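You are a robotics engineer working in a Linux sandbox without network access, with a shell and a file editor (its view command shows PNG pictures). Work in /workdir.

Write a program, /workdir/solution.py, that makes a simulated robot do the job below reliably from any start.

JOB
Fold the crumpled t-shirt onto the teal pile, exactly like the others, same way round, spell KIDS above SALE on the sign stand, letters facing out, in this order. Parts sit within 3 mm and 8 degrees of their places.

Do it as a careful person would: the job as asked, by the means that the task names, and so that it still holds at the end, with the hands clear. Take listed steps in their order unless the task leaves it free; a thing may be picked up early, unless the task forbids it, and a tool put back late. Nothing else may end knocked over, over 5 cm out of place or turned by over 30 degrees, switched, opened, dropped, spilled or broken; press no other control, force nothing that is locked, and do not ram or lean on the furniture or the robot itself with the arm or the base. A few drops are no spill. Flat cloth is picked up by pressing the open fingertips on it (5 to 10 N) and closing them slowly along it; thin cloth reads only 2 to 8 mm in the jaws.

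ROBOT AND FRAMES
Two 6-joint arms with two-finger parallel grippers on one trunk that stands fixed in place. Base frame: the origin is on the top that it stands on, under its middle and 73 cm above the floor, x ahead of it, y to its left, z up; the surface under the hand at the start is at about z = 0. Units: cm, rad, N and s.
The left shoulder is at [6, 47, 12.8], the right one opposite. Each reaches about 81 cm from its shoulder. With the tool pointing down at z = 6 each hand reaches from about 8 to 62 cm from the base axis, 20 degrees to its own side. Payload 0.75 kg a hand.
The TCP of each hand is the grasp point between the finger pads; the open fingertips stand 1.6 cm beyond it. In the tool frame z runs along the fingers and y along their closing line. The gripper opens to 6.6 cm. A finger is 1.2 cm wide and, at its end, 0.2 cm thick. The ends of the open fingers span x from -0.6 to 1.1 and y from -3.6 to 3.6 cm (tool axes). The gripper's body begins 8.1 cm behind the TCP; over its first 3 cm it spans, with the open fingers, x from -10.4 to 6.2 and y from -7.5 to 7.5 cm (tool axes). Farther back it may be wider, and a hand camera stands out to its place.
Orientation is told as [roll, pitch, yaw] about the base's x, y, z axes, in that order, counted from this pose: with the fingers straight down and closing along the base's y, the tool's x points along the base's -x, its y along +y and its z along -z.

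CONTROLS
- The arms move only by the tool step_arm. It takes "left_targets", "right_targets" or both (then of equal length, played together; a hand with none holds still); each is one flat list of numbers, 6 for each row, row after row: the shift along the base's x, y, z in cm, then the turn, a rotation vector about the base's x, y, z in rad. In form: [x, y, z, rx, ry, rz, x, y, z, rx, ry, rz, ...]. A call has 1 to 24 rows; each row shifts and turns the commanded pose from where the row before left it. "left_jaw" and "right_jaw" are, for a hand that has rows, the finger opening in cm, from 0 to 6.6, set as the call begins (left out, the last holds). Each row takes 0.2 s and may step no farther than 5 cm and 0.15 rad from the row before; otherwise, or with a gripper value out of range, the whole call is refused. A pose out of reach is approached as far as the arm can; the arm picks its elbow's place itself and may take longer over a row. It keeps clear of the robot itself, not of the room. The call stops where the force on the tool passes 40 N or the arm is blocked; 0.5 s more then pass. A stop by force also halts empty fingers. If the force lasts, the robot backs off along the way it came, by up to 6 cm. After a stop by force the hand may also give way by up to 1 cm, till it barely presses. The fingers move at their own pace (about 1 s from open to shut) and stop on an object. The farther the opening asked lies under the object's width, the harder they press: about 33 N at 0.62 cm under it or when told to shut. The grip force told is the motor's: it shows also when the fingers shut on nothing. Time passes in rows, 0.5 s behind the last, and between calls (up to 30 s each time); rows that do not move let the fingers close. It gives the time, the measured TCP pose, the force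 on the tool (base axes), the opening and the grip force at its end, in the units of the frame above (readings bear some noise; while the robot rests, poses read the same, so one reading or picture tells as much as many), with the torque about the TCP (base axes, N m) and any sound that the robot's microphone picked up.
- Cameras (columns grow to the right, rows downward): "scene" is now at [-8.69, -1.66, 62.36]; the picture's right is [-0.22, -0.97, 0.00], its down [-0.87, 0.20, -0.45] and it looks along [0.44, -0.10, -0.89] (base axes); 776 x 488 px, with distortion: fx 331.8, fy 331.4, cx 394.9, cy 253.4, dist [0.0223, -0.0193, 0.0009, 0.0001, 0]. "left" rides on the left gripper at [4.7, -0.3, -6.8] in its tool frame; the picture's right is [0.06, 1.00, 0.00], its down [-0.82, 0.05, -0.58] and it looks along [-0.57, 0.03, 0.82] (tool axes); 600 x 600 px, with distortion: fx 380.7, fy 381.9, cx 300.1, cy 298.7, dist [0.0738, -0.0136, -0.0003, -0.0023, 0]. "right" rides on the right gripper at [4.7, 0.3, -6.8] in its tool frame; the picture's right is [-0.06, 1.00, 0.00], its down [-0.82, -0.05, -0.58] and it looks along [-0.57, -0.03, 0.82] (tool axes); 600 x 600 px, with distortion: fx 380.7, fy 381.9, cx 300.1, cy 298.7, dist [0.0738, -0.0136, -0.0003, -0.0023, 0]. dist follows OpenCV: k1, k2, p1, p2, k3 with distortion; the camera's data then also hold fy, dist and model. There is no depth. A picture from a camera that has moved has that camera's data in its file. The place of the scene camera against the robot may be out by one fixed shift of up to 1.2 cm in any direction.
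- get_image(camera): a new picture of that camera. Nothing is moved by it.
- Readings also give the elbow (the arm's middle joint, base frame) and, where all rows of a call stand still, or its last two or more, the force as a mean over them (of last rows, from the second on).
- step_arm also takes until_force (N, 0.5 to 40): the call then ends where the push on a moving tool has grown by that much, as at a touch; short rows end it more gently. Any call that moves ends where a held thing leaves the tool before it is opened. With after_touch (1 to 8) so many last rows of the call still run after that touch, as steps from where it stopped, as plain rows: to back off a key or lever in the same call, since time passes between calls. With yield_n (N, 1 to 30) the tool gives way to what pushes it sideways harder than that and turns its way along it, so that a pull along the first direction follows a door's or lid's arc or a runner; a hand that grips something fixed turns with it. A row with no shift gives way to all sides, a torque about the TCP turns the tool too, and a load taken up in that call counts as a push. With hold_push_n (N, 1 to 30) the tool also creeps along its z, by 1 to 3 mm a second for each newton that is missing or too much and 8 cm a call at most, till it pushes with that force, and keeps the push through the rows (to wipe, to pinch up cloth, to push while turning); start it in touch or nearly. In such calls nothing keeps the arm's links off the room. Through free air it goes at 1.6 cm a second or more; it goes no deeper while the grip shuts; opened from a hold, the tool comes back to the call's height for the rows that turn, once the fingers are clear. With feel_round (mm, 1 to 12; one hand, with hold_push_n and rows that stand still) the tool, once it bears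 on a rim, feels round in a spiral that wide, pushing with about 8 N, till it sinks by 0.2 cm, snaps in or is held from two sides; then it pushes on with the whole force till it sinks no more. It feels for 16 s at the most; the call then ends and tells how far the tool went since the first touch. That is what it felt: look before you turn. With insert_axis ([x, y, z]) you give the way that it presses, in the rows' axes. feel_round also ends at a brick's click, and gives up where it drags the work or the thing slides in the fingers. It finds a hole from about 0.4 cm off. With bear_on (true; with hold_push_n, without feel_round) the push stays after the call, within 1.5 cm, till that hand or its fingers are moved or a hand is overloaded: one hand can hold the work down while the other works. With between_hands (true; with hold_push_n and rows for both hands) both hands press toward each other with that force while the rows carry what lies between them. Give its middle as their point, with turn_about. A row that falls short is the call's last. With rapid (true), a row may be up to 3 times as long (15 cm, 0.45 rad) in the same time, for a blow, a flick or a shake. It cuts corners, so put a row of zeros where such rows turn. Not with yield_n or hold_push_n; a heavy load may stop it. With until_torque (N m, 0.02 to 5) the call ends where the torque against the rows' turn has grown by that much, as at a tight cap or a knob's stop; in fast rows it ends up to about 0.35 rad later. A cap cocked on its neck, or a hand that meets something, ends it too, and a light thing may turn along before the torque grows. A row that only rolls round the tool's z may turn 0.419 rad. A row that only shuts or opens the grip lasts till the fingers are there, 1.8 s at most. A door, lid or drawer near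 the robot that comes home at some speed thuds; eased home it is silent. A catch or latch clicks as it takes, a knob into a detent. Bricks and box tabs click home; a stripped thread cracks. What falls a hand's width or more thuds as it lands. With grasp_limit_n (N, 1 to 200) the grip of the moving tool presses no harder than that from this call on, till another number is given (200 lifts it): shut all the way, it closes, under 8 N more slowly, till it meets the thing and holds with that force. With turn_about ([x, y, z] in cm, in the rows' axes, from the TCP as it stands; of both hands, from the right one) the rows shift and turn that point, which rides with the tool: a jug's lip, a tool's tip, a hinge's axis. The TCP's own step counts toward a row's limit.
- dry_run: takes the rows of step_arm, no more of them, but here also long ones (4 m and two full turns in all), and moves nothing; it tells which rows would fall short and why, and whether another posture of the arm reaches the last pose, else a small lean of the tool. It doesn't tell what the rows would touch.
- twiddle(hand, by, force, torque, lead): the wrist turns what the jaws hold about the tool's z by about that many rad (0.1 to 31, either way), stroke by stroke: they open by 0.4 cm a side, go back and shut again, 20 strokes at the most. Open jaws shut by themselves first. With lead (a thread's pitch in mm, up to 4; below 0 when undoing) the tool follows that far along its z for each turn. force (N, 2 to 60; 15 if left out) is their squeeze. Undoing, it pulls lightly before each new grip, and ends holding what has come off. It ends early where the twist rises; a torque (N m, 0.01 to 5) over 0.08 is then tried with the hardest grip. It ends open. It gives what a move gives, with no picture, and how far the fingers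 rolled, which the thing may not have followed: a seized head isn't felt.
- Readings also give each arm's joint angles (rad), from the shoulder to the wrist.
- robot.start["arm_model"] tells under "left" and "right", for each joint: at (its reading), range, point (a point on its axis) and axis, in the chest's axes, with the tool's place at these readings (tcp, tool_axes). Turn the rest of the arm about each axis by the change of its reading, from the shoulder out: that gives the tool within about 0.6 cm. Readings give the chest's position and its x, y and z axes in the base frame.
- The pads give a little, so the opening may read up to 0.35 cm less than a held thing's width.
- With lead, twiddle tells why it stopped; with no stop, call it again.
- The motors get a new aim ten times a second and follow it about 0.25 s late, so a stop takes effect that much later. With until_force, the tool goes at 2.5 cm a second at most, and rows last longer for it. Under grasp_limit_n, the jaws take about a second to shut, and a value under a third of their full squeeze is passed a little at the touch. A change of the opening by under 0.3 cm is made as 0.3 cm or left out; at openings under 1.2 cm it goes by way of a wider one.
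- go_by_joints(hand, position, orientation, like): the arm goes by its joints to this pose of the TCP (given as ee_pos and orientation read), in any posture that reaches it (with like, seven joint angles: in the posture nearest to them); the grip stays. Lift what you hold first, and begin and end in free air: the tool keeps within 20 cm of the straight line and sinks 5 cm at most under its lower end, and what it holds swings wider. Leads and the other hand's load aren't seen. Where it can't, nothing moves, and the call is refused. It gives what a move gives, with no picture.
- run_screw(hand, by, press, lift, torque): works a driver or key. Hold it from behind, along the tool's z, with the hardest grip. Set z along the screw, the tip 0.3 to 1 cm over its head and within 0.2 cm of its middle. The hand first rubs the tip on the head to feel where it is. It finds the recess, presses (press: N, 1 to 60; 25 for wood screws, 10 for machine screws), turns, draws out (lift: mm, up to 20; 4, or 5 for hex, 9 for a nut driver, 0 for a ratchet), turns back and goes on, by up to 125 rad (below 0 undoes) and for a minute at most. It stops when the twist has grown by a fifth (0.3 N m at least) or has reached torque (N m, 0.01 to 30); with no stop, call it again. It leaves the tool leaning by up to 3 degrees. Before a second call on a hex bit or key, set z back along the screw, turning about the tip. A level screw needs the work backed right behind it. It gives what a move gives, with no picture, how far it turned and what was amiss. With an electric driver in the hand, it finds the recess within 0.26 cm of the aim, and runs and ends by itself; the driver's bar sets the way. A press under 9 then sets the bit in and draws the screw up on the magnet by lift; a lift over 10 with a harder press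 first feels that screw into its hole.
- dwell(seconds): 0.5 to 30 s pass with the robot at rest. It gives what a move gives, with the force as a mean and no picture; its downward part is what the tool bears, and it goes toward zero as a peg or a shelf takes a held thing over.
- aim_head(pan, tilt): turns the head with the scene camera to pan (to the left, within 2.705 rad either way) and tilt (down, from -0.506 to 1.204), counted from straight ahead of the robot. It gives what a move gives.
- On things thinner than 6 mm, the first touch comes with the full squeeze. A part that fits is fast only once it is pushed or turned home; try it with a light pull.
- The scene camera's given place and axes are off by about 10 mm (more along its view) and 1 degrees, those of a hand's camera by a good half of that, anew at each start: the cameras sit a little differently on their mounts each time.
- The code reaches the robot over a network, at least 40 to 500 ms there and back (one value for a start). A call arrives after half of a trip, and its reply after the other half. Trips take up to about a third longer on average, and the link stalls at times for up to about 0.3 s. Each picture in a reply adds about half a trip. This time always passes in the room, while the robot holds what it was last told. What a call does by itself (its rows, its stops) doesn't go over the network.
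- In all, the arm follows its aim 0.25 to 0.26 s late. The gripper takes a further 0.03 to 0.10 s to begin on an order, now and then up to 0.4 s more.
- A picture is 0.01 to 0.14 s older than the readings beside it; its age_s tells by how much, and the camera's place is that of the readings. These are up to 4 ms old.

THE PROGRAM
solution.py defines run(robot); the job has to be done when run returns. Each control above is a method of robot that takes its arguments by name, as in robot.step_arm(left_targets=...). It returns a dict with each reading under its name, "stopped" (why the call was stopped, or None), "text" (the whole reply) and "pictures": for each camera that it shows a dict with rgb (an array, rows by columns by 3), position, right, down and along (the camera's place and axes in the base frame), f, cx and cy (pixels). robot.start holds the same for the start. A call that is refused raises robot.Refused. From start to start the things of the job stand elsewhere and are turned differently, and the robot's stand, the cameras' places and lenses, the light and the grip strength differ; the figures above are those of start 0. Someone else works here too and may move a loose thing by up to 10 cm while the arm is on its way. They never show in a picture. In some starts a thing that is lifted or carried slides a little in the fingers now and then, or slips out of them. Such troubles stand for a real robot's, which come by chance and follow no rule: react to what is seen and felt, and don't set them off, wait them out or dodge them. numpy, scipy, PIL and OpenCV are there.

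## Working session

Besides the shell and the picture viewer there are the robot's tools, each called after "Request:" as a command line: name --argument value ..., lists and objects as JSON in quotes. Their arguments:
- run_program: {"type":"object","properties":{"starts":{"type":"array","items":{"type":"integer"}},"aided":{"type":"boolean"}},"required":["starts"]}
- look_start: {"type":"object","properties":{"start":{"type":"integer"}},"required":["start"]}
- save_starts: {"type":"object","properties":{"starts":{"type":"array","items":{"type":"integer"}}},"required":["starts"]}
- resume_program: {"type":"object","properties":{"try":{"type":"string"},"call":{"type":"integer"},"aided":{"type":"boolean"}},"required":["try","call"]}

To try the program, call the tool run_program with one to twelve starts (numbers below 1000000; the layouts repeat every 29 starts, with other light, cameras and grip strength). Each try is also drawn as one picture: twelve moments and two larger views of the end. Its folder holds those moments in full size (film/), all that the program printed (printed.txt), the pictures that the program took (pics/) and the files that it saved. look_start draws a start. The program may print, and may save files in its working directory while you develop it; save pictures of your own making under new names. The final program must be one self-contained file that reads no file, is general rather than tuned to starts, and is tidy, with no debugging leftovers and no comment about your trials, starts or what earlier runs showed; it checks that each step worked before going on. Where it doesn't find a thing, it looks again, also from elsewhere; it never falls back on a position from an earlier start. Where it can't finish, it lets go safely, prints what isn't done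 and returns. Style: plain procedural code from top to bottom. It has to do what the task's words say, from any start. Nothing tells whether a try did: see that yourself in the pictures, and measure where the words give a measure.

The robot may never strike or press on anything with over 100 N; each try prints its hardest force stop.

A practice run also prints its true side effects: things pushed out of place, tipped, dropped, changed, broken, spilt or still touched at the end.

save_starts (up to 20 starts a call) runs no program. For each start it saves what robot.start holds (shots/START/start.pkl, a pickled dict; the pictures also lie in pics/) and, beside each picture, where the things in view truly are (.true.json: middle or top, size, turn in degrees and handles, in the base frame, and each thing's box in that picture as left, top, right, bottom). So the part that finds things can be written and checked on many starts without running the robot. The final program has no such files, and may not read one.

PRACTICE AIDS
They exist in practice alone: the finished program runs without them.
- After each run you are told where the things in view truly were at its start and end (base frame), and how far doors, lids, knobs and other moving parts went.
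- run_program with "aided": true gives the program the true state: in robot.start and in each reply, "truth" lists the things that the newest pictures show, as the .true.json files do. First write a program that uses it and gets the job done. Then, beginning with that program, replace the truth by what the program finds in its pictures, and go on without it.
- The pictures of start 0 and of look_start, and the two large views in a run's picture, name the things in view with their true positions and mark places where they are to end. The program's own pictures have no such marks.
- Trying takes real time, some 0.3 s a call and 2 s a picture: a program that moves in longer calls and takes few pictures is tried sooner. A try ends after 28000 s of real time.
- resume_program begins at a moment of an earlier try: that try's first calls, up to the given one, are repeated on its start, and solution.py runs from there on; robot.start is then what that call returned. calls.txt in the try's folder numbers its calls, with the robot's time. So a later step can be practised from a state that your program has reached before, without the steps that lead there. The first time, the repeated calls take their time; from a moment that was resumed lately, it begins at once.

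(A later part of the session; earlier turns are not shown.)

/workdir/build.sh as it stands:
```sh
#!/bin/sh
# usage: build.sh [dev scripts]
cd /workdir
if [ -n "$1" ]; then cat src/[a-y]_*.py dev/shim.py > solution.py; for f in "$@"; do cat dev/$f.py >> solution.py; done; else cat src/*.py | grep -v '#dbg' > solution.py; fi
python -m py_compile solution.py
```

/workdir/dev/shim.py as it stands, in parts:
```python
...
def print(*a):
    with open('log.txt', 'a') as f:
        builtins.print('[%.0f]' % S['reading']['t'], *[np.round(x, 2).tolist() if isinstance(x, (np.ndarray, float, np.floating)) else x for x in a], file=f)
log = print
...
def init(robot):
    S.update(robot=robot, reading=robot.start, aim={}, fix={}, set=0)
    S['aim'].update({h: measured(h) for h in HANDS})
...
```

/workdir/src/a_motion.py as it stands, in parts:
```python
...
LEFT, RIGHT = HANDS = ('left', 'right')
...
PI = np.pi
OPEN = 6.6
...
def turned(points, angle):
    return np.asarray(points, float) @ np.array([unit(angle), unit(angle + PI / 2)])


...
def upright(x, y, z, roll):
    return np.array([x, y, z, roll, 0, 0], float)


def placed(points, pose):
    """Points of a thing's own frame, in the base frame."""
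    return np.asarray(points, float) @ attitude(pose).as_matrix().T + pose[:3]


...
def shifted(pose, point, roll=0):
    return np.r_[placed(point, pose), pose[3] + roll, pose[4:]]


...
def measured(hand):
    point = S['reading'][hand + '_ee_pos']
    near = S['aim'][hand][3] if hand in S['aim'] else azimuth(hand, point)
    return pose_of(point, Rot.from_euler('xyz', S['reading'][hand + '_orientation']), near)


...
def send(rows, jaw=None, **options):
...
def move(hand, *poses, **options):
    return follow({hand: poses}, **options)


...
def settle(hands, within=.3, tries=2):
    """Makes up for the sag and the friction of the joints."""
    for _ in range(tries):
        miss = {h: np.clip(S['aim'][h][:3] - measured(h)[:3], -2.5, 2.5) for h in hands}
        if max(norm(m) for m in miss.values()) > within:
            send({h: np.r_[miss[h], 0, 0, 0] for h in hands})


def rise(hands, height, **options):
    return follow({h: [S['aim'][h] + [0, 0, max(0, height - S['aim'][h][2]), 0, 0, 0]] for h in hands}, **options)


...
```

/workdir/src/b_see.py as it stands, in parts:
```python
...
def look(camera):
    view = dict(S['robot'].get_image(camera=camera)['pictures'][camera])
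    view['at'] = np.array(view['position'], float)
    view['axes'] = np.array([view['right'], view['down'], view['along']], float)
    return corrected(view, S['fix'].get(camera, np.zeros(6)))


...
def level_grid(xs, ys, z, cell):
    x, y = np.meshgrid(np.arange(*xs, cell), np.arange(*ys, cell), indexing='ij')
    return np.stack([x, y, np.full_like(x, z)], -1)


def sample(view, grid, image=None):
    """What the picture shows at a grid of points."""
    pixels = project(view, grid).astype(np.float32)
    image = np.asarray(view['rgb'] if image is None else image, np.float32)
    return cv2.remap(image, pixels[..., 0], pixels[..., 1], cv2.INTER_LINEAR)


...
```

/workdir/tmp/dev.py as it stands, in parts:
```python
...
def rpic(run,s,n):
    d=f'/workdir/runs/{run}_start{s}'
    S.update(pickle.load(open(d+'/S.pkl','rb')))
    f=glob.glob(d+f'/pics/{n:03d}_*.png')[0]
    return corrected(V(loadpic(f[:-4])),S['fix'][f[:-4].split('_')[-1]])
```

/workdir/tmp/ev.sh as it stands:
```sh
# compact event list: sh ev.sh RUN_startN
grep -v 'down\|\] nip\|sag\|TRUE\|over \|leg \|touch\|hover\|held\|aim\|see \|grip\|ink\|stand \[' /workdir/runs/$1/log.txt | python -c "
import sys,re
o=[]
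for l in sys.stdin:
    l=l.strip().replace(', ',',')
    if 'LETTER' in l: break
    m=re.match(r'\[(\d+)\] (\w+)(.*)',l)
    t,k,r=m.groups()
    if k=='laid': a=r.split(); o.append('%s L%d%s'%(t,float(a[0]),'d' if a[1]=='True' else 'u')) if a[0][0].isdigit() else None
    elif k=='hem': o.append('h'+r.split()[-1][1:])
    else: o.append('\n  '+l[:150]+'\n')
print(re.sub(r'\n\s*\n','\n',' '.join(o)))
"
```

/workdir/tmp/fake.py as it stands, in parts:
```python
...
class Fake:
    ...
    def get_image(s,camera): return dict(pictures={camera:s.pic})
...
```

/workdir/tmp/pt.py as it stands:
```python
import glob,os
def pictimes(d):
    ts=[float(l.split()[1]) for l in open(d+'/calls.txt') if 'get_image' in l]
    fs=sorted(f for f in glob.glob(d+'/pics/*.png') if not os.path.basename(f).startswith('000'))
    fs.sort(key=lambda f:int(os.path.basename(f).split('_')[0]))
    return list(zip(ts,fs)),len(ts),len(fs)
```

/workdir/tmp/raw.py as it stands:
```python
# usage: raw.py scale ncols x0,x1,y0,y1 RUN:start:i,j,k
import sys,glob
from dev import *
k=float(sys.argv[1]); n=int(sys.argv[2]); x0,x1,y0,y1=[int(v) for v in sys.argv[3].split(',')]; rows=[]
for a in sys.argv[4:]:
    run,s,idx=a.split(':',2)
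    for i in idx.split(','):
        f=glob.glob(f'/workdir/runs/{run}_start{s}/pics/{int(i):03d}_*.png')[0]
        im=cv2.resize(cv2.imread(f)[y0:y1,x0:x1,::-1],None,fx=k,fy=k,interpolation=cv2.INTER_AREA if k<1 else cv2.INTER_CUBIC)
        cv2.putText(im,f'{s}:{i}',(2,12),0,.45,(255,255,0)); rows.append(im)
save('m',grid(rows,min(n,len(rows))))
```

View /workdir/tmp/m.png

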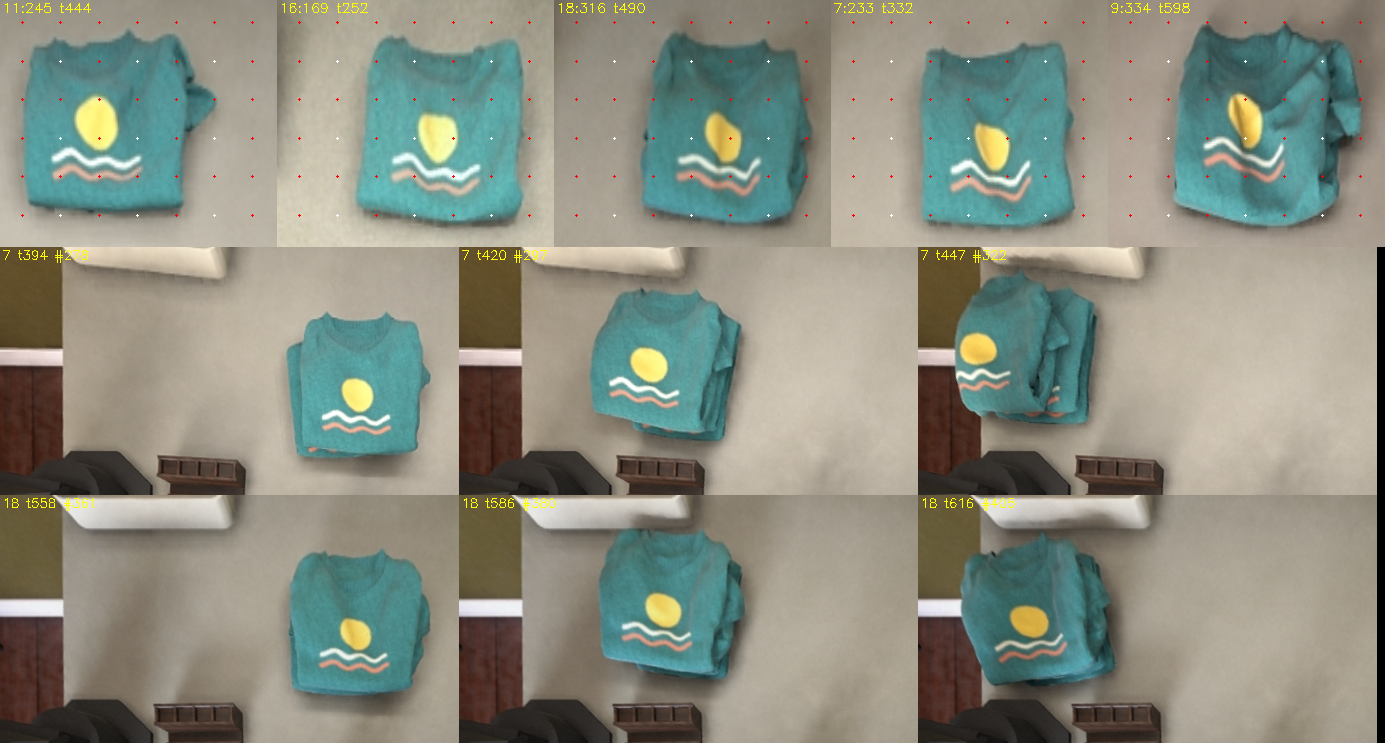

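```bash
cd /workdir/tmp; grep -h 'TRUE' ../runs/055_start3/log.txt | cut -c1-140 | sed 's/, /,/g'; ls ../runs/062_start16/film ../runs/062_start7/film ../runs/062_start18/film ../runs/055_start3/film | tr '\n' ' '; ls ../runs/062_start16/pics | grep png | tail -5 | tr '\n' ' '; grep -h 'touch\|leg' ../runs/062_start7/log.txt | tail -22 | sed 's/, /,/g; s/ w [0-9.]*//; s/aim.*//' | awk 'NR%2' ; cat ../dev/q*.py 2>/dev/null | tail -12; ls ../dev | tr '\n' ' '
```

```text
[467] TRUE teal t {'centre': [24.2,-5.7,5.5],'corners': [[33.9,5.5,5.2],[15.4,4.9,5.8],[14.8,-16.0,7.0],[34.7,-15.6,5.9]],'to
[492] TRUE folded {'centre': [32.0,24.1,3.1],'yaw': -98.0,'tilt': 0}
[492] TRUE folded {'centre': [32.0,23.0,1.0],'yaw': -98.0,'tilt': 0}
[521] TRUE folded {'centre': [31.8,45.6,3.1],'yaw': -87.0,'tilt': 0}
[521] TRUE folded {'centre': [32.2,45.5,1.0],'yaw': -87.0,'tilt': 0}
[521] TRUE teal t {'centre': [30.5,45.8,5.5],'corners': [[40.1,57.1,4.9],[21.6,56.2,5.7],[21.1,35.6,5.9],[40.7,35.4,4.8]],'to
[521] TRUE folded {'centre': [31.8,45.6,3.1],'yaw': -87.0,'tilt': 0}
[521] TRUE folded {'centre': [32.2,45.5,1.0],'yaw': -87.0,'tilt': 0}
../runs/055_start3/film: 00_465s.png 01_468s.png 02_493s.png 03_493s.png 04_493s.png 05_493s.png 06_521s.png 07_521s.png 08_521s.png 09_521s.png 10_522s.png 11_522s.png  ../runs/062_start16/film: 00_0s.png 01_23s.png 02_53s.png 03_82s.png 04_116s.png 05_148s.png 06_193s.png 07_216s.png 08_253s.png 09_267s.png 10_294s.png 11_308s.png  ../runs/062_start18/film: 00_0s.png 01_98s.png 02_240s.png 03_339s.png 04_411s.png 05_455s.png 06_529s.png 07_586s.png 08_616s.png 09_679s.png 10_837s.png 11_911s.png  ../runs/062_start7/film: 00_0s.png 01_54s.png 02_149s.png 03_211s.png 04_277s.png 05_332s.png 06_386s.png 07_420s.png 08_447s.png 09_496s.png 10_646s.png 11_717s.png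 196_scene.png 197_scene.png 199_scene.png 202_scene.png 206_scene.png [405] leg right [26.25,-12.55,3.39,-1.66,0.02,0.27] F [-1.8,-4.3,0.5] 
[408] leg right [26.6,-5.21,2.86,-1.72,0.04,0.26] F [-2.3,-4.3,0.6] 
[411] leg right [27.56,2.08,2.89,-1.75,0.05,0.26] F [-2.0,-5.2,0.1] 
[413] leg right [28.97,9.4,2.95,-1.75,0.05,0.25] F [-2.4,-7.5,0.2] 
[429] touch left [29.9,11.39,1.86,-1.69,-0.01,0.27] F [1.0,-0.5,1.3] 
[432] leg left [30.02,15.18,2.59,-1.69,0.02,0.29] F [2.8,-5.7,0.5] 
[434] leg left [30.23,18.07,2.57,-1.71,0.02,0.28] F [3.0,-4.3,-1.2] 
[436] leg left [30.68,20.95,2.6,-1.71,0.02,0.28] F [2.7,-4.2,-0.7] 
[437] leg left [31.22,23.8,2.51,-1.7,0.02,0.28] F [3.4,-3.9,-1.8] 
[439] leg left [31.94,26.58,2.63,-1.67,0.01,0.28] F [2.0,-3.8,-0.6] 
[441] leg left [32.61,29.42,2.55,-1.62,-0.0,0.27] F [3.0,-3.0,-2.8] 
d1.py e1.py e10.py e11.py e12.py e13.py e14.py e15.py e16.py e17.py e18.py e19.py e2.py e20.py e21.py e22.py e3.py e4.py e5.py e6.py e7.py e8.py e9.py e_spread_053.py f_fold_053.py f_fold_old.py g1.py k1.py lib0.py lib1.py lib2.py p0.py p1.py p2.py p3.py p4.py p5.py p6.py p7.py r1.py shim.py st20.py st3.py u.py x1.py x2.py x3.py x4.py x5.py x6.py x7.py xl.py z.py 
```

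```bash
cd /workdir/tmp; python raw.py 1 4 60,460,100,400 062:16:197,199 062:7:297,322; cp m.png m1.png; python - <<'EOF'
import cv2,numpy as np
ims=[cv2.imread('../runs/'+f) for f in ('062_start16/film/09_267s.png','062_start16/film/10_294s.png','062_start7/film/07_420s.png')]
print([i.shape for i in ims])
b=np.hstack([cv2.resize(i,(533,int(533*i.shape[0]/i.shape[1]))) for i in ims]); a=cv2.imread('m1.png'); w=max(a.shape[1],b.shape[1])
cv2.imwrite('m.png',np.vstack([np.pad(i,((0,0),(0,w-i.shape[1]),(0,0))) for i in (a,b)]))
EOF
```

```text
[(400, 640, 3), (400, 640, 3), (400, 640, 3)]
```

View /workdir/tmp/m.png

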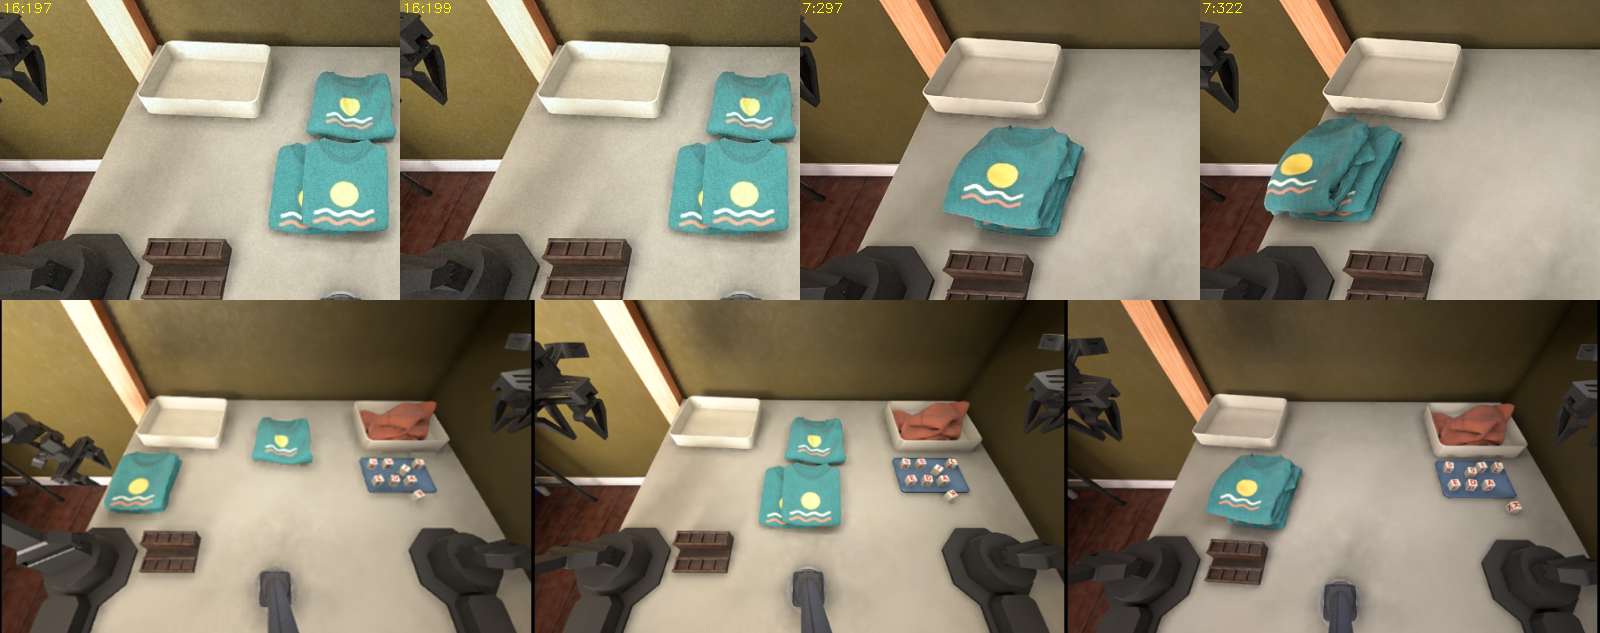

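```bash
cd /workdir; awk '$2>392 && $2<398' runs/062_start7/calls.txt | tr '\n' ';'; python - <<'EOF'
import pickle,numpy as np
S=pickle.load(open('/workdir/runs/062_start7/S.pkl','rb'))
open('/workdir/dev/st7.py','w').write('\nimport pickle\nSTATE = pickle.loads(%r)\n'%pickle.dumps({k:S[k] for k in ('fix','table','tray','lane')}))
EOF
cat > dev/d2.py <<'EOF'

def where(tag, hand):
    T = S['robot'].get_image(camera='scene').get('truth') or []
    log(tag, measured(hand)[:3], [(t['name'][:3], np.round(np.mean(t['corners'], 0)[:2] if 'corners' in t else t['centre'][:2], 1).tolist(), t.get('top_z', t.get('yaw'))) for t in T if 'teal' in t['name']])

def run(robot):
    init(robot)
    S.update(STATE)
    hand, side = RIGHT, -1
    def beside(pile, y, z, lean=.27):
        return np.r_[placed([0, side * y, z], pile), pile[3] + side * PI / 2, turned([0, -side * lean], pile[3])]
    pile = upright(27.25, -1.6, 0, -.07)
    where('start', hand)
    move(LEFT, (14, 4, 12, -.3, .9, -.5))
    rise([hand], 18)
    move(hand, beside(pile, 13.5, 18), jaw=OPEN)
    move(hand, beside(pile, 13.5, 2.7), step=2.5)
    settle([hand], .2)
    where('down', hand); look(hand); look(LEFT)
    y = 0
    for step in (1.5, 1.5, 1.5, 1.5, .5, .5, .5):
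        move(hand, beside(shifted(pile, [0, y, 0]), 10.6, 2.7), step=step)
        where('step %s' % step, hand); look(hand); look(LEFT)
        S['aim'][hand][2] = measured(hand)[2]
        y += 3.7
EOF
./build.sh st7 d2
cd tmp; python - <<'EOF'
from dev import *
for s,n in ((8,18),(78,18)):
    v=rpic('062',s,[int(f.split('/')[-1][:3]) for f in sorted(glob.glob(f'/workdir/runs/062_start{s}/pics/*scene.png'))][6])
    g=level_grid((50,80),(-4,4),0,.5); print(s,[(x,int(b)) for x,b in zip(g[:,0,0],sample(v,g)[...,2].mean(1))][20:46:2])
EOF
```

```text
254 393.7 s step_arm;255 393.9 s get_image;256 394.1 s get_image;257 395.0 s step_arm;8 [(np.float64(60.0), 136), (np.float64(61.0), 135), (np.float64(62.0), 133), (np.float64(63.0), 132), (np.float64(64.0), 129), (np.float64(65.0), 127), (np.float64(66.0), 125), (np.float64(67.0), 123), (np.float64(68.0), 122), (np.float64(69.0), 120), (np.float64(70.0), 116), (np.float64(71.0), 114), (np.float64(72.0), 111)]
78 [(np.float64(60.0), 135), (np.float64(61.0), 133), (np.float64(62.0), 131), (np.float64(63.0), 130), (np.float64(64.0), 129), (np.float64(65.0), 126), (np.float64(66.0), 124), (np.float64(67.0), 122), (np.float64(68.0), 120), (np.float64(69.0), 115), (np.float64(70.0), 110), (np.float64(71.0), 40), (np.float64(72.0), 23)]
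```

```bash
cd /workdir; sed -i '/move(LEFT, (14/d; s/; look(LEFT)//' dev/d2.py; ./build.sh st7 d2
```

```text
(no output)
```

Request:
resume_program --try "062_start7" --call 256 --aided true

```text
start 7: the program ran to its end; ended at 416 s after 28 calls; force stops 3, the hardest at 40 N; side effects: sale tee pile was pushed out of place; sale tee pile is still touched; sale tee pile is still touched; picture: runs/063_start7/film.png
truly, at the start (base frame, cm): teal t-shirt middle [30.2, -8.1, 3.0], its own corners (two of the hem, then the upper outer ends) [[31.0, -15.2, 0.2], [30.4, -9.7, 0.1], [40.4, -4.5, 0.1], [22.7, -14.1, 0.1]], the middle of its top edge [32.9, 0.6, 0.4], 20% lying open; sign stand middle [31.8, 18.2, 2.7], turned -34.0 degrees; letter block middle [37.7, -41.7, 2.0], turned 80.0 degrees; letter block middle [33.1, -45.6, 2.0], turned -87.0 degrees; letter block middle [39.9, -50.8, 2.0], turned -99.0 degrees; letter block middle [33.1, -35.2, 2.0], turned -83.0 degrees; letter block middle [25.7, -50.7, 1.5], turned -174.0 degrees; letter block middle [39.9, -45.6, 2.0], turned -83.0 degrees; letter block middle [33.1, -40.4, 2.0], turned -99.0 degrees; letter block middle [39.9, -35.2, 2.0], turned -99.0 degrees; folded teal t-shirt middle [32.3, 42.5, 3.1], turned -89.0 degrees; folded teal t-shirt middle [32.5, 42.1, 1.0], turned -90.0 degrees; sorting tub middle [60.3, 36.1, 3.0], turned -95.0 degrees; letter tray middle [36.5, -43.0, 0.6], turned -90.0 degrees; orange shorts middle [56.7, -47.9, 3.6], its own corners (two of the hem, then the upper outer ends) [[61.5, -51.9, 0.5], [59.5, -40.9, 0.5], [61.8, -39.2, 3.0], [65.8, -52.2, 0.9]], the middle of its top edge [57.5, -39.4, 4.9], 19% lying open
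truly, at the end (base frame, cm): teal t-shirt middle [26.0, 22.9, 5.3], its own corners (two of the hem, then the upper outer ends) [[32.4, 25.9, 5.3], [30.6, 20.1, 5.4], [29.6, 10.9, 4.4], [24.3, 29.3, 5.7]], the middle of its top edge [38.7, 24.0, 4.3], 31% lying open; sign stand middle [9.1, 26.5, 2.7], turned -93.0 degrees; letter block middle [33.1, -35.2, 2.0], turned -83.0 degrees; folded teal t-shirt middle [28.4, 19.6, 3.1], turned -94.0 degrees; folded teal t-shirt middle [27.9, 19.6, 1.0], turned -91.0 degrees; sorting tub middle [60.3, 36.1, 3.0], turned -95.0 degrees
```

```bash
cd /workdir/tmp; cat ../runs/063_start7/log.txt | sed 's/, /,/g' | cut -c1-170; ls ../runs/063_start7/pics | grep png | tr '\n' ' '
```

```text
[394] start [24.13,-43.42,32.77] [('tea',[25.9,-1.7],8.5)]
[402] down [26.33,-15.15,2.58] [('tea',[25.9,-1.7],8.5),('fol',[27.2,-2.1],-94.0),('fol',[27.5,2.3],-87.0)]
[403] step 1.5 [26.25,-12.48,2.31] [('tea',[26.1,-1.5],8.5),('fol',[27.2,-2.1],-94.0),('fol',[27.5,2.3],-87.0)]
[405] step 1.5 [26.57,-8.85,2.64] [('tea',[26.4,2.2],8.5),('fol',[27.5,1.1],-94.0),('fol',[27.5,3.8],-87.0)]
[406] step 1.5 [26.88,-5.14,2.57] [('tea',[26.8,6.2],8.5),('fol',[27.8,4.8],-94.0),('fol',[27.7,5.9],-87.0)]
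[408] step 1.5 [27.26,-1.53,2.64] [('tea',[26.8,10.0],8.4),('fol',[28.0,8.5],-94.0),('fol',[27.9,9.0],-88.0)]
[411] step 0.5 [27.54,2.12,2.65] [('tea',[26.9,14.4],8.2),('fol',[28.1,12.2],-94.0),('fol',[27.8,12.5],-89.0)]
[413] step 0.5 [27.84,5.85,2.66] [('tea',[26.7,18.5],8.1),('fol',[28.3,15.9],-94.0),('fol',[27.8,16.0],-90.0)]
[416] step 0.5 [28.07,9.57,2.61] [('tea',[26.6,23.0],8.1),('fol',[28.4,19.6],-94.0),('fol',[27.9,19.6],-91.0)]
295_scene.png 296_scene.png 301_scene.png 302_right.png 304_scene.png 305_right.png 307_scene.png 308_right.png 310_scene.png 311_right.png 313_scene.png 314_right.png 316_scene.png 317_right.png 319_scene.png 320_right.png 322_scene.png 323_right.png 
```

```bash
cd /workdir; cat > dev/d2.py <<'EOF'

def where(tag, hand):
    T = S['robot'].get_image(camera='scene').get('truth') or []
    log(tag, measured(hand)[:3], [(t['name'][:3], np.round(np.mean(t['corners'], 0)[:2] if 'corners' in t else t['centre'][:2], 1).tolist(), t.get('top_z', t.get('yaw'))) for t in T if 'teal' in t['name']])

def run(robot):
    init(robot)
    S.update(STATE)
    hand, side = RIGHT, -1
    def beside(pile, y, z, lean=.27):
        return np.r_[placed([0, side * y, z], pile), pile[3] + side * PI / 2, turned([0, -side * lean], pile[3])]
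    pile = upright(27.25, -1.6, 0, -.07)
    rise([hand], 18)
    move(hand, beside(pile, 13.5, 18), jaw=OPEN)
    move(hand, beside(pile, 13.5, 2.7), step=2.5)
    settle([hand], .2)
    where('down', hand)
    for n, d in PUSHES:
        t = np.linspace(0, 1, n + 1)
        s = np.diff(t - np.sin(2 * PI * t) / (2 * PI) * .8) * d
        S['aim'][hand][2] = measured(hand)[2]
        send({hand: np.outer(s, [.07, 1, 0, 0, 0, 0])})
        where('n %d d %d' % (n, d), hand)
EOF
echo 'PUSHES = [(12, 25)]' > dev/u2.py; ./build.sh st7 d2 u2
```

```text
(no output)
```

Request:
resume_program --try "062_start7" --call 256 --aided true

```text
start 7: the program ran to its end; ended at 405 s after 7 calls; force stops 0; side effects: sale tee pile was pushed out of place; sale tee pile is still touched; sale tee pile is still touched; sale tee is still touched; picture: runs/064_start7/film.png
truly, at the start (base frame, cm): teal t-shirt middle [30.2, -8.1, 3.0], its own corners (two of the hem, then the upper outer ends) [[31.0, -15.2, 0.2], [30.4, -9.7, 0.1], [40.4, -4.5, 0.1], [22.7, -14.1, 0.1]], the middle of its top edge [32.9, 0.6, 0.4], 20% lying open; sign stand middle [31.8, 18.2, 2.7], turned -34.0 degrees; letter block middle [37.7, -41.7, 2.0], turned 80.0 degrees; letter block middle [33.1, -45.6, 2.0], turned -87.0 degrees; letter block middle [39.9, -50.8, 2.0], turned -99.0 degrees; letter block middle [33.1, -35.2, 2.0], turned -83.0 degrees; letter block middle [25.7, -50.7, 1.5], turned -174.0 degrees; letter block middle [39.9, -45.6, 2.0], turned -83.0 degrees; letter block middle [33.1, -40.4, 2.0], turned -99.0 degrees; letter block middle [39.9, -35.2, 2.0], turned -99.0 degrees; folded teal t-shirt middle [32.3, 42.5, 3.1], turned -89.0 degrees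; folded teal t-shirt middle [32.5, 42.1, 1.0], turned -90.0 degrees; sorting tub middle [60.3, 36.1, 3.0], turned -95.0 degrees; letter tray middle [36.5, -43.0, 0.6], turned -90.0 degrees; orange shorts middle [56.7, -47.9, 3.6], its own corners (two of the hem, then the upper outer ends) [[61.5, -51.9, 0.5], [59.5, -40.9, 0.5], [61.8, -39.2, 3.0], [65.8, -52.2, 0.9]], the middle of its top edge [57.5, -39.4, 4.9], 19% lying open
truly, at the end (base frame, cm): teal t-shirt middle [27.0, 20.6, 5.6], its own corners (two of the hem, then the upper outer ends) [[33.5, 23.0, 5.1], [31.6, 17.9, 5.3], [30.0, 8.9, 3.9], [25.5, 26.5, 6.2]], the middle of its top edge [39.7, 21.2, 4.3], 31% lying open; sign stand middle [9.1, 26.5, 2.7], turned -93.0 degrees; letter block middle [39.9, -35.2, 2.0], turned -99.0 degrees; folded teal t-shirt middle [28.5, 19.4, 1.0], turned -92.0 degrees; sorting tub middle [60.3, 36.1, 3.0], turned -95.0 degrees
```

```bash
cd /workdir/tmp; cat ../runs/064_start7/log.txt | sed 's/, /,/g' | cut -c1-170; python raw.py .55 4 0,600,0,600 063:7:302,308,314,323
```

```text
[401] down [26.3,-15.15,2.61] [('tea',[25.9,-1.7],8.5),('fol',[27.5,2.3],-87.0)]
[405] n 12 d 25 [28.15,9.53,1.84] [('tea',[27.9,21.0],8.4),('fol',[28.5,19.4],-92.0)]
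```

View /workdir/tmp/m.png

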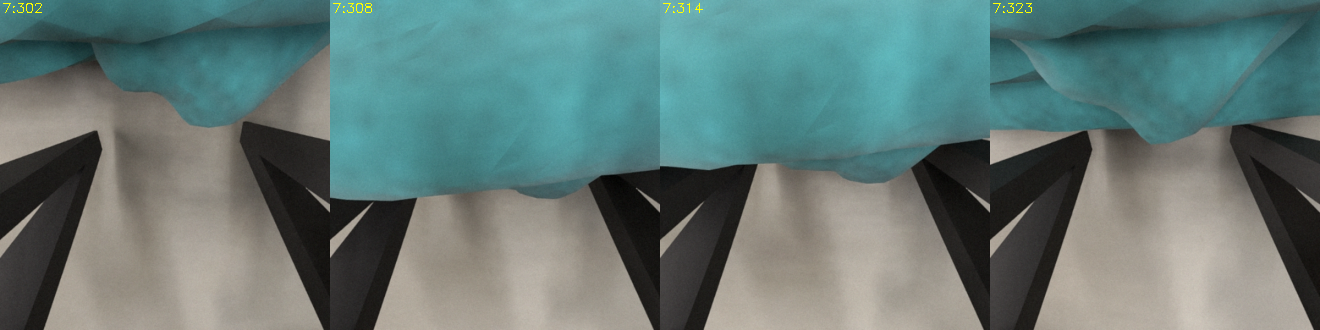

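```bash
cd /workdir && wc -l src/*.py && cat build.sh && cat src/a_motion.py
```

```text
  225 src/a_motion.py
  142 src/b_see.py
  167 src/c_things.py
   67 src/d_stand.py
  301 src/e_spread.py
  290 src/f_fold.py
   71 src/g_letters.py
  206 src/h_sign.py
   30 src/z_run.py
 1499 total
#!/bin/sh
# usage: build.sh [dev scripts]
cd /workdir
if [ -n "$1" ]; then cat src/[a-y]_*.py dev/shim.py > solution.py; for f in "$@"; do cat dev/$f.py >> solution.py; done; else cat src/*.py | grep -v '#dbg' > solution.py; fi
python -m py_compile solution.py
import itertools
import re
import cv2
import numpy as np
from scipy.ndimage import binary_fill_holes, gaussian_filter1d
from scipy.optimize import least_squares, minimize
from scipy.spatial.transform import Rotation as Rot

# Lengths are in cm and angles in rad. A pose is (x, y, z, roll, lean x, lean y): the roll about
# a thing's own z, and the way in which its underside leans from straight down. A hand's fingers
# point along its own -z and close along its y, and its camera rides on its -x side.
LEFT, RIGHT = HANDS = ('left', 'right')
SIDE = {LEFT: 1, RIGHT: -1}
OTHER = {LEFT: RIGHT, RIGHT: LEFT}
SHOULDER = {h: np.array([6., 47. * SIDE[h], 12.8]) for h in HANDS}
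PI = np.pi
OPEN = 6.6
UP = np.array([0, 0, 1., 0, 0, 0])
S = {}


class Trouble(Exception):
    """A step has not worked."""


# ---------------------------------------------------------------- geometry

def wrap(angle, period=2 * PI):
    return (angle + period / 2) % period - period / 2


def unit(angle):
    return np.array([np.cos(angle), np.sin(angle)])


def bearing(v):
    return np.arctan2(v[1], v[0])


def turned(points, angle):
    return np.asarray(points, float) @ np.array([unit(angle), unit(angle + PI / 2)])


def norm(v):
    return np.linalg.norm(v, axis=-1)


def attitude(pose):
    return Rot.from_rotvec([pose[5], -pose[4], 0]) * Rot.from_euler('z', pose[3])


def pose_of(point, turn, near):
    down = turn.apply([0, 0, -1])
    lean = unit(bearing(down)) * np.arccos(np.clip(-down[2], -1, 1))
    roll = (attitude([0, 0, 0, 0, *lean]).inv() * turn).as_rotvec()[2]
    return np.r_[point, near + wrap(roll - near), lean]


def upright(x, y, z, roll):
    return np.array([x, y, z, roll, 0, 0], float)


def placed(points, pose):
    """Points of a thing's own frame, in the base frame."""
    return np.asarray(points, float) @ attitude(pose).as_matrix().T + pose[:3]


def local(points, pose):
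    return (np.asarray(points, float) - pose[:3]) @ attitude(pose).as_matrix()


def shifted(pose, point, roll=0):
    return np.r_[placed(point, pose), pose[3] + roll, pose[4:]]


def carried(pose, old, new):
    """Where a thing gets to when it rides on another that goes from an old pose to a new one."""
    turn = attitude(new) * attitude(old).inv() * attitude(pose)
    return pose_of(placed(local(pose[:3], old), new), turn, pose[3] + new[3] - old[3])


# ---------------------------------------------------------------- moving the arms

def azimuth(hand, point):
    return bearing(np.asarray(point[:2]) - SHOULDER[hand][:2])


def roll_for(hand, point, closing):
    """The roll nearest to the arm's own at which the fingers close along a bearing."""
    return azimuth(hand, point) + wrap(closing - PI / 2 - azimuth(hand, point), PI)


def measured(hand):
    point = S['reading'][hand + '_ee_pos']
    near = S['aim'][hand][3] if hand in S['aim'] else azimuth(hand, point)
    return pose_of(point, Rot.from_euler('xyz', S['reading'][hand + '_orientation']), near)


def width(hand):
    return S['reading'][hand + '_width']


def pointing(lean):
    angle = norm(lean)[..., None]
    return np.concatenate([lean * np.sinc(angle / PI), -np.cos(angle)], -1)


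def within_reach(hand, point, leans):
    """Which leans the arm can take at a point, clear of the trunk and with its elbow kept in."""
    fingers = pointing(leans)
    wrist = point - 20 * fingers - SHOULDER[hand]
    span, way = norm(wrist), np.arctan2(wrist[:, 1], wrist[:, 0])
    slope = np.arcsin(wrist[:, 2] / span) + np.arccos(np.minimum((span ** 2 + 30.6 ** 2 - 30 ** 2) / (61.2 * span), 1))
    elbow = 30.6 * np.c_[np.cos(slope) * np.cos(way), np.cos(slope) * np.sin(way), np.sin(slope)]
    forearm = (wrist - elbow) / 30
    under = np.cross(np.c_[-np.sin(way), np.cos(way), 0 * way], forearm)
    return ((span > 14) & (span < np.interp(point[2], (10, 45), (58.5, 54))) & (wrist[:, 0] > 1.8 + .235 * abs(wrist[:, 1]))
            & (slope > .2) & (elbow[:, 1] + SHOULDER[hand][1] > min(-49, point[1]))
            & ((forearm * fingers).sum(1) > np.cos(2.11)) & ((under * fingers).sum(1) > .1))


def reachable(hand, pose):
    """The pose with the nearest lean that the arm can take."""
    if within_reach(hand, pose[:3], pose[None, 4:])[0]:
        return pose
    lean = pose[4:]
    for span in (2.2, .2, .03):
        leans = lean + np.mgrid[-1:1:61j, -1:1:61j].reshape(2, -1).T * span
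        leans = leans[within_reach(hand, pose[:3], leans)]
        if len(leans):
            lean = leans[norm(leans - pose[4:]).argmin()]
    return np.r_[pose[:4], lean]


def tip_at(hand, pose):
    """The pose that brings the fingertips, rather than the TCP, to a place."""
    pose = np.array(pose, float)
    return np.r_[pose[:3] - 1.6 * pointing(reachable(hand, pose)[4:]), pose[3:]]


def fingertip(hand):
    return placed([0, 0, -1.6], measured(hand))


def rows_of(track):
    axes = Rot.concatenate([attitude(pose) for pose in track])
    return np.c_[np.diff(track[:, :3], axis=0), (axes[1:] * axes[:-1].inv()).as_rotvec()]


def plan(ways, step):
    """Cuts each hand's way into poses one row apart, the hands keeping in time."""
    tracks = {h: S['aim'][h][None] for h in ways}
    for goals in zip(*ways.values()):
        legs = {}
        for h, goal in zip(ways, goals):
            start = tracks[h][-1]
            end = reachable(h, np.r_[goal, [start[3], 0, 0][len(goal) - 3:]].astype(float))
            legs[h] = np.linspace(start, end, 2 + int(max(norm(end[:3] - start[:3]) / 4, norm(end[3:] - start[3:]) / .3)))
        marks = np.linspace(0, 1, max(len(leg) for leg in legs.values()))
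        for h, leg in legs.items():
            legs[h] = np.array([reachable(h, p) if 0 < m < 1 else p for m, p in zip(marks, np.linspace(leg[0], leg[-1], len(marks)))])
        effort = [np.maximum(norm(d[:, :3]) / step, (abs(d[:, 3]) ** 2 + norm(d[:, 4:]) ** 2) ** .5 / .135)
                  for d in (np.diff(leg, axis=0) for leg in legs.values())]
        clock = np.r_[0, np.cumsum(np.max(effort, 0) + 1e-6)]
        for count in range(int(np.ceil(clock[-1] - .001)) or 1, 400):
            ticks = np.linspace(0, clock[-1], count + 1)
            cut = {h: np.array([np.interp(ticks, clock, column) for column in leg.T]).T for h, leg in legs.items()}
            if all(norm(rows_of(c)[:, 3:]).max() < .149 for c in cut.values()):
                break
        tracks = {h: np.r_[tracks[h], cut[h][1:]] for h in ways}
    return tracks


def send(rows, jaw=None, **options):
    for h in rows:
        options[h + '_targets'] = [float(v) for v in np.ravel(rows[h])]
        if jaw is not None:
            options[h + '_jaw'] = jaw
    S['reading'] = S['robot'].step_arm(**options)
    return S['reading']


def follow(ways, step=4.5, jaw=None, detours=5, **options):
    """Takes the hands through their poses. False where they were stopped or fell short."""
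    tracks = plan(ways, step)
    last = len(next(iter(tracks.values()))) - 1
    for first in range(0, last, 24):
        reply = send({h: rows_of(tracks[h][first:first + 25]) for h in ways}, jaw, **options)
        short = re.search(r'as far as the arm can: row (\d+)', reply['text'])
        if reply['stopped'] or short:
            S['aim'].update({h: measured(h) for h in ways})
            done = first + int(short[1]) if short else last
            if reply['stopped'] or done >= last or not detours:
                return False
            rest = {h: tracks[h][min(done + 2, last):] for h in ways}
            return follow(rest, 4.99, jaw, detours - 1, **options)
    S['aim'].update({h: tracks[h][-1] for h in ways})
    return True


def move(hand, *poses, **options):
    return follow({hand: poses}, **options)


def hold(hands, rows=1, jaw=None, **options):
    return send({h: np.zeros((rows, 6)) for h in hands}, jaw, **options)


def settle(hands, within=.3, tries=2):
    """Makes up for the sag and the friction of the joints."""
    for _ in range(tries):
        miss = {h: np.clip(S['aim'][h][:3] - measured(h)[:3], -2.5, 2.5) for h in hands}
        if max(norm(m) for m in miss.values()) > within:
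            send({h: np.r_[miss[h], 0, 0, 0] for h in hands})


def rise(hands, height, **options):
    return follow({h: [S['aim'][h] + [0, 0, max(0, height - S['aim'][h][2]), 0, 0, 0]] for h in hands}, **options)


def park(hands=HANDS):
    """Takes the hands out of the head camera's view of the table."""
    if min(S['aim'][h][2] for h in hands) < 15:
        rise(hands, 16)
    follow({h: [(24, 44 * SIDE[h], 32, 0)] for h in hands})
```

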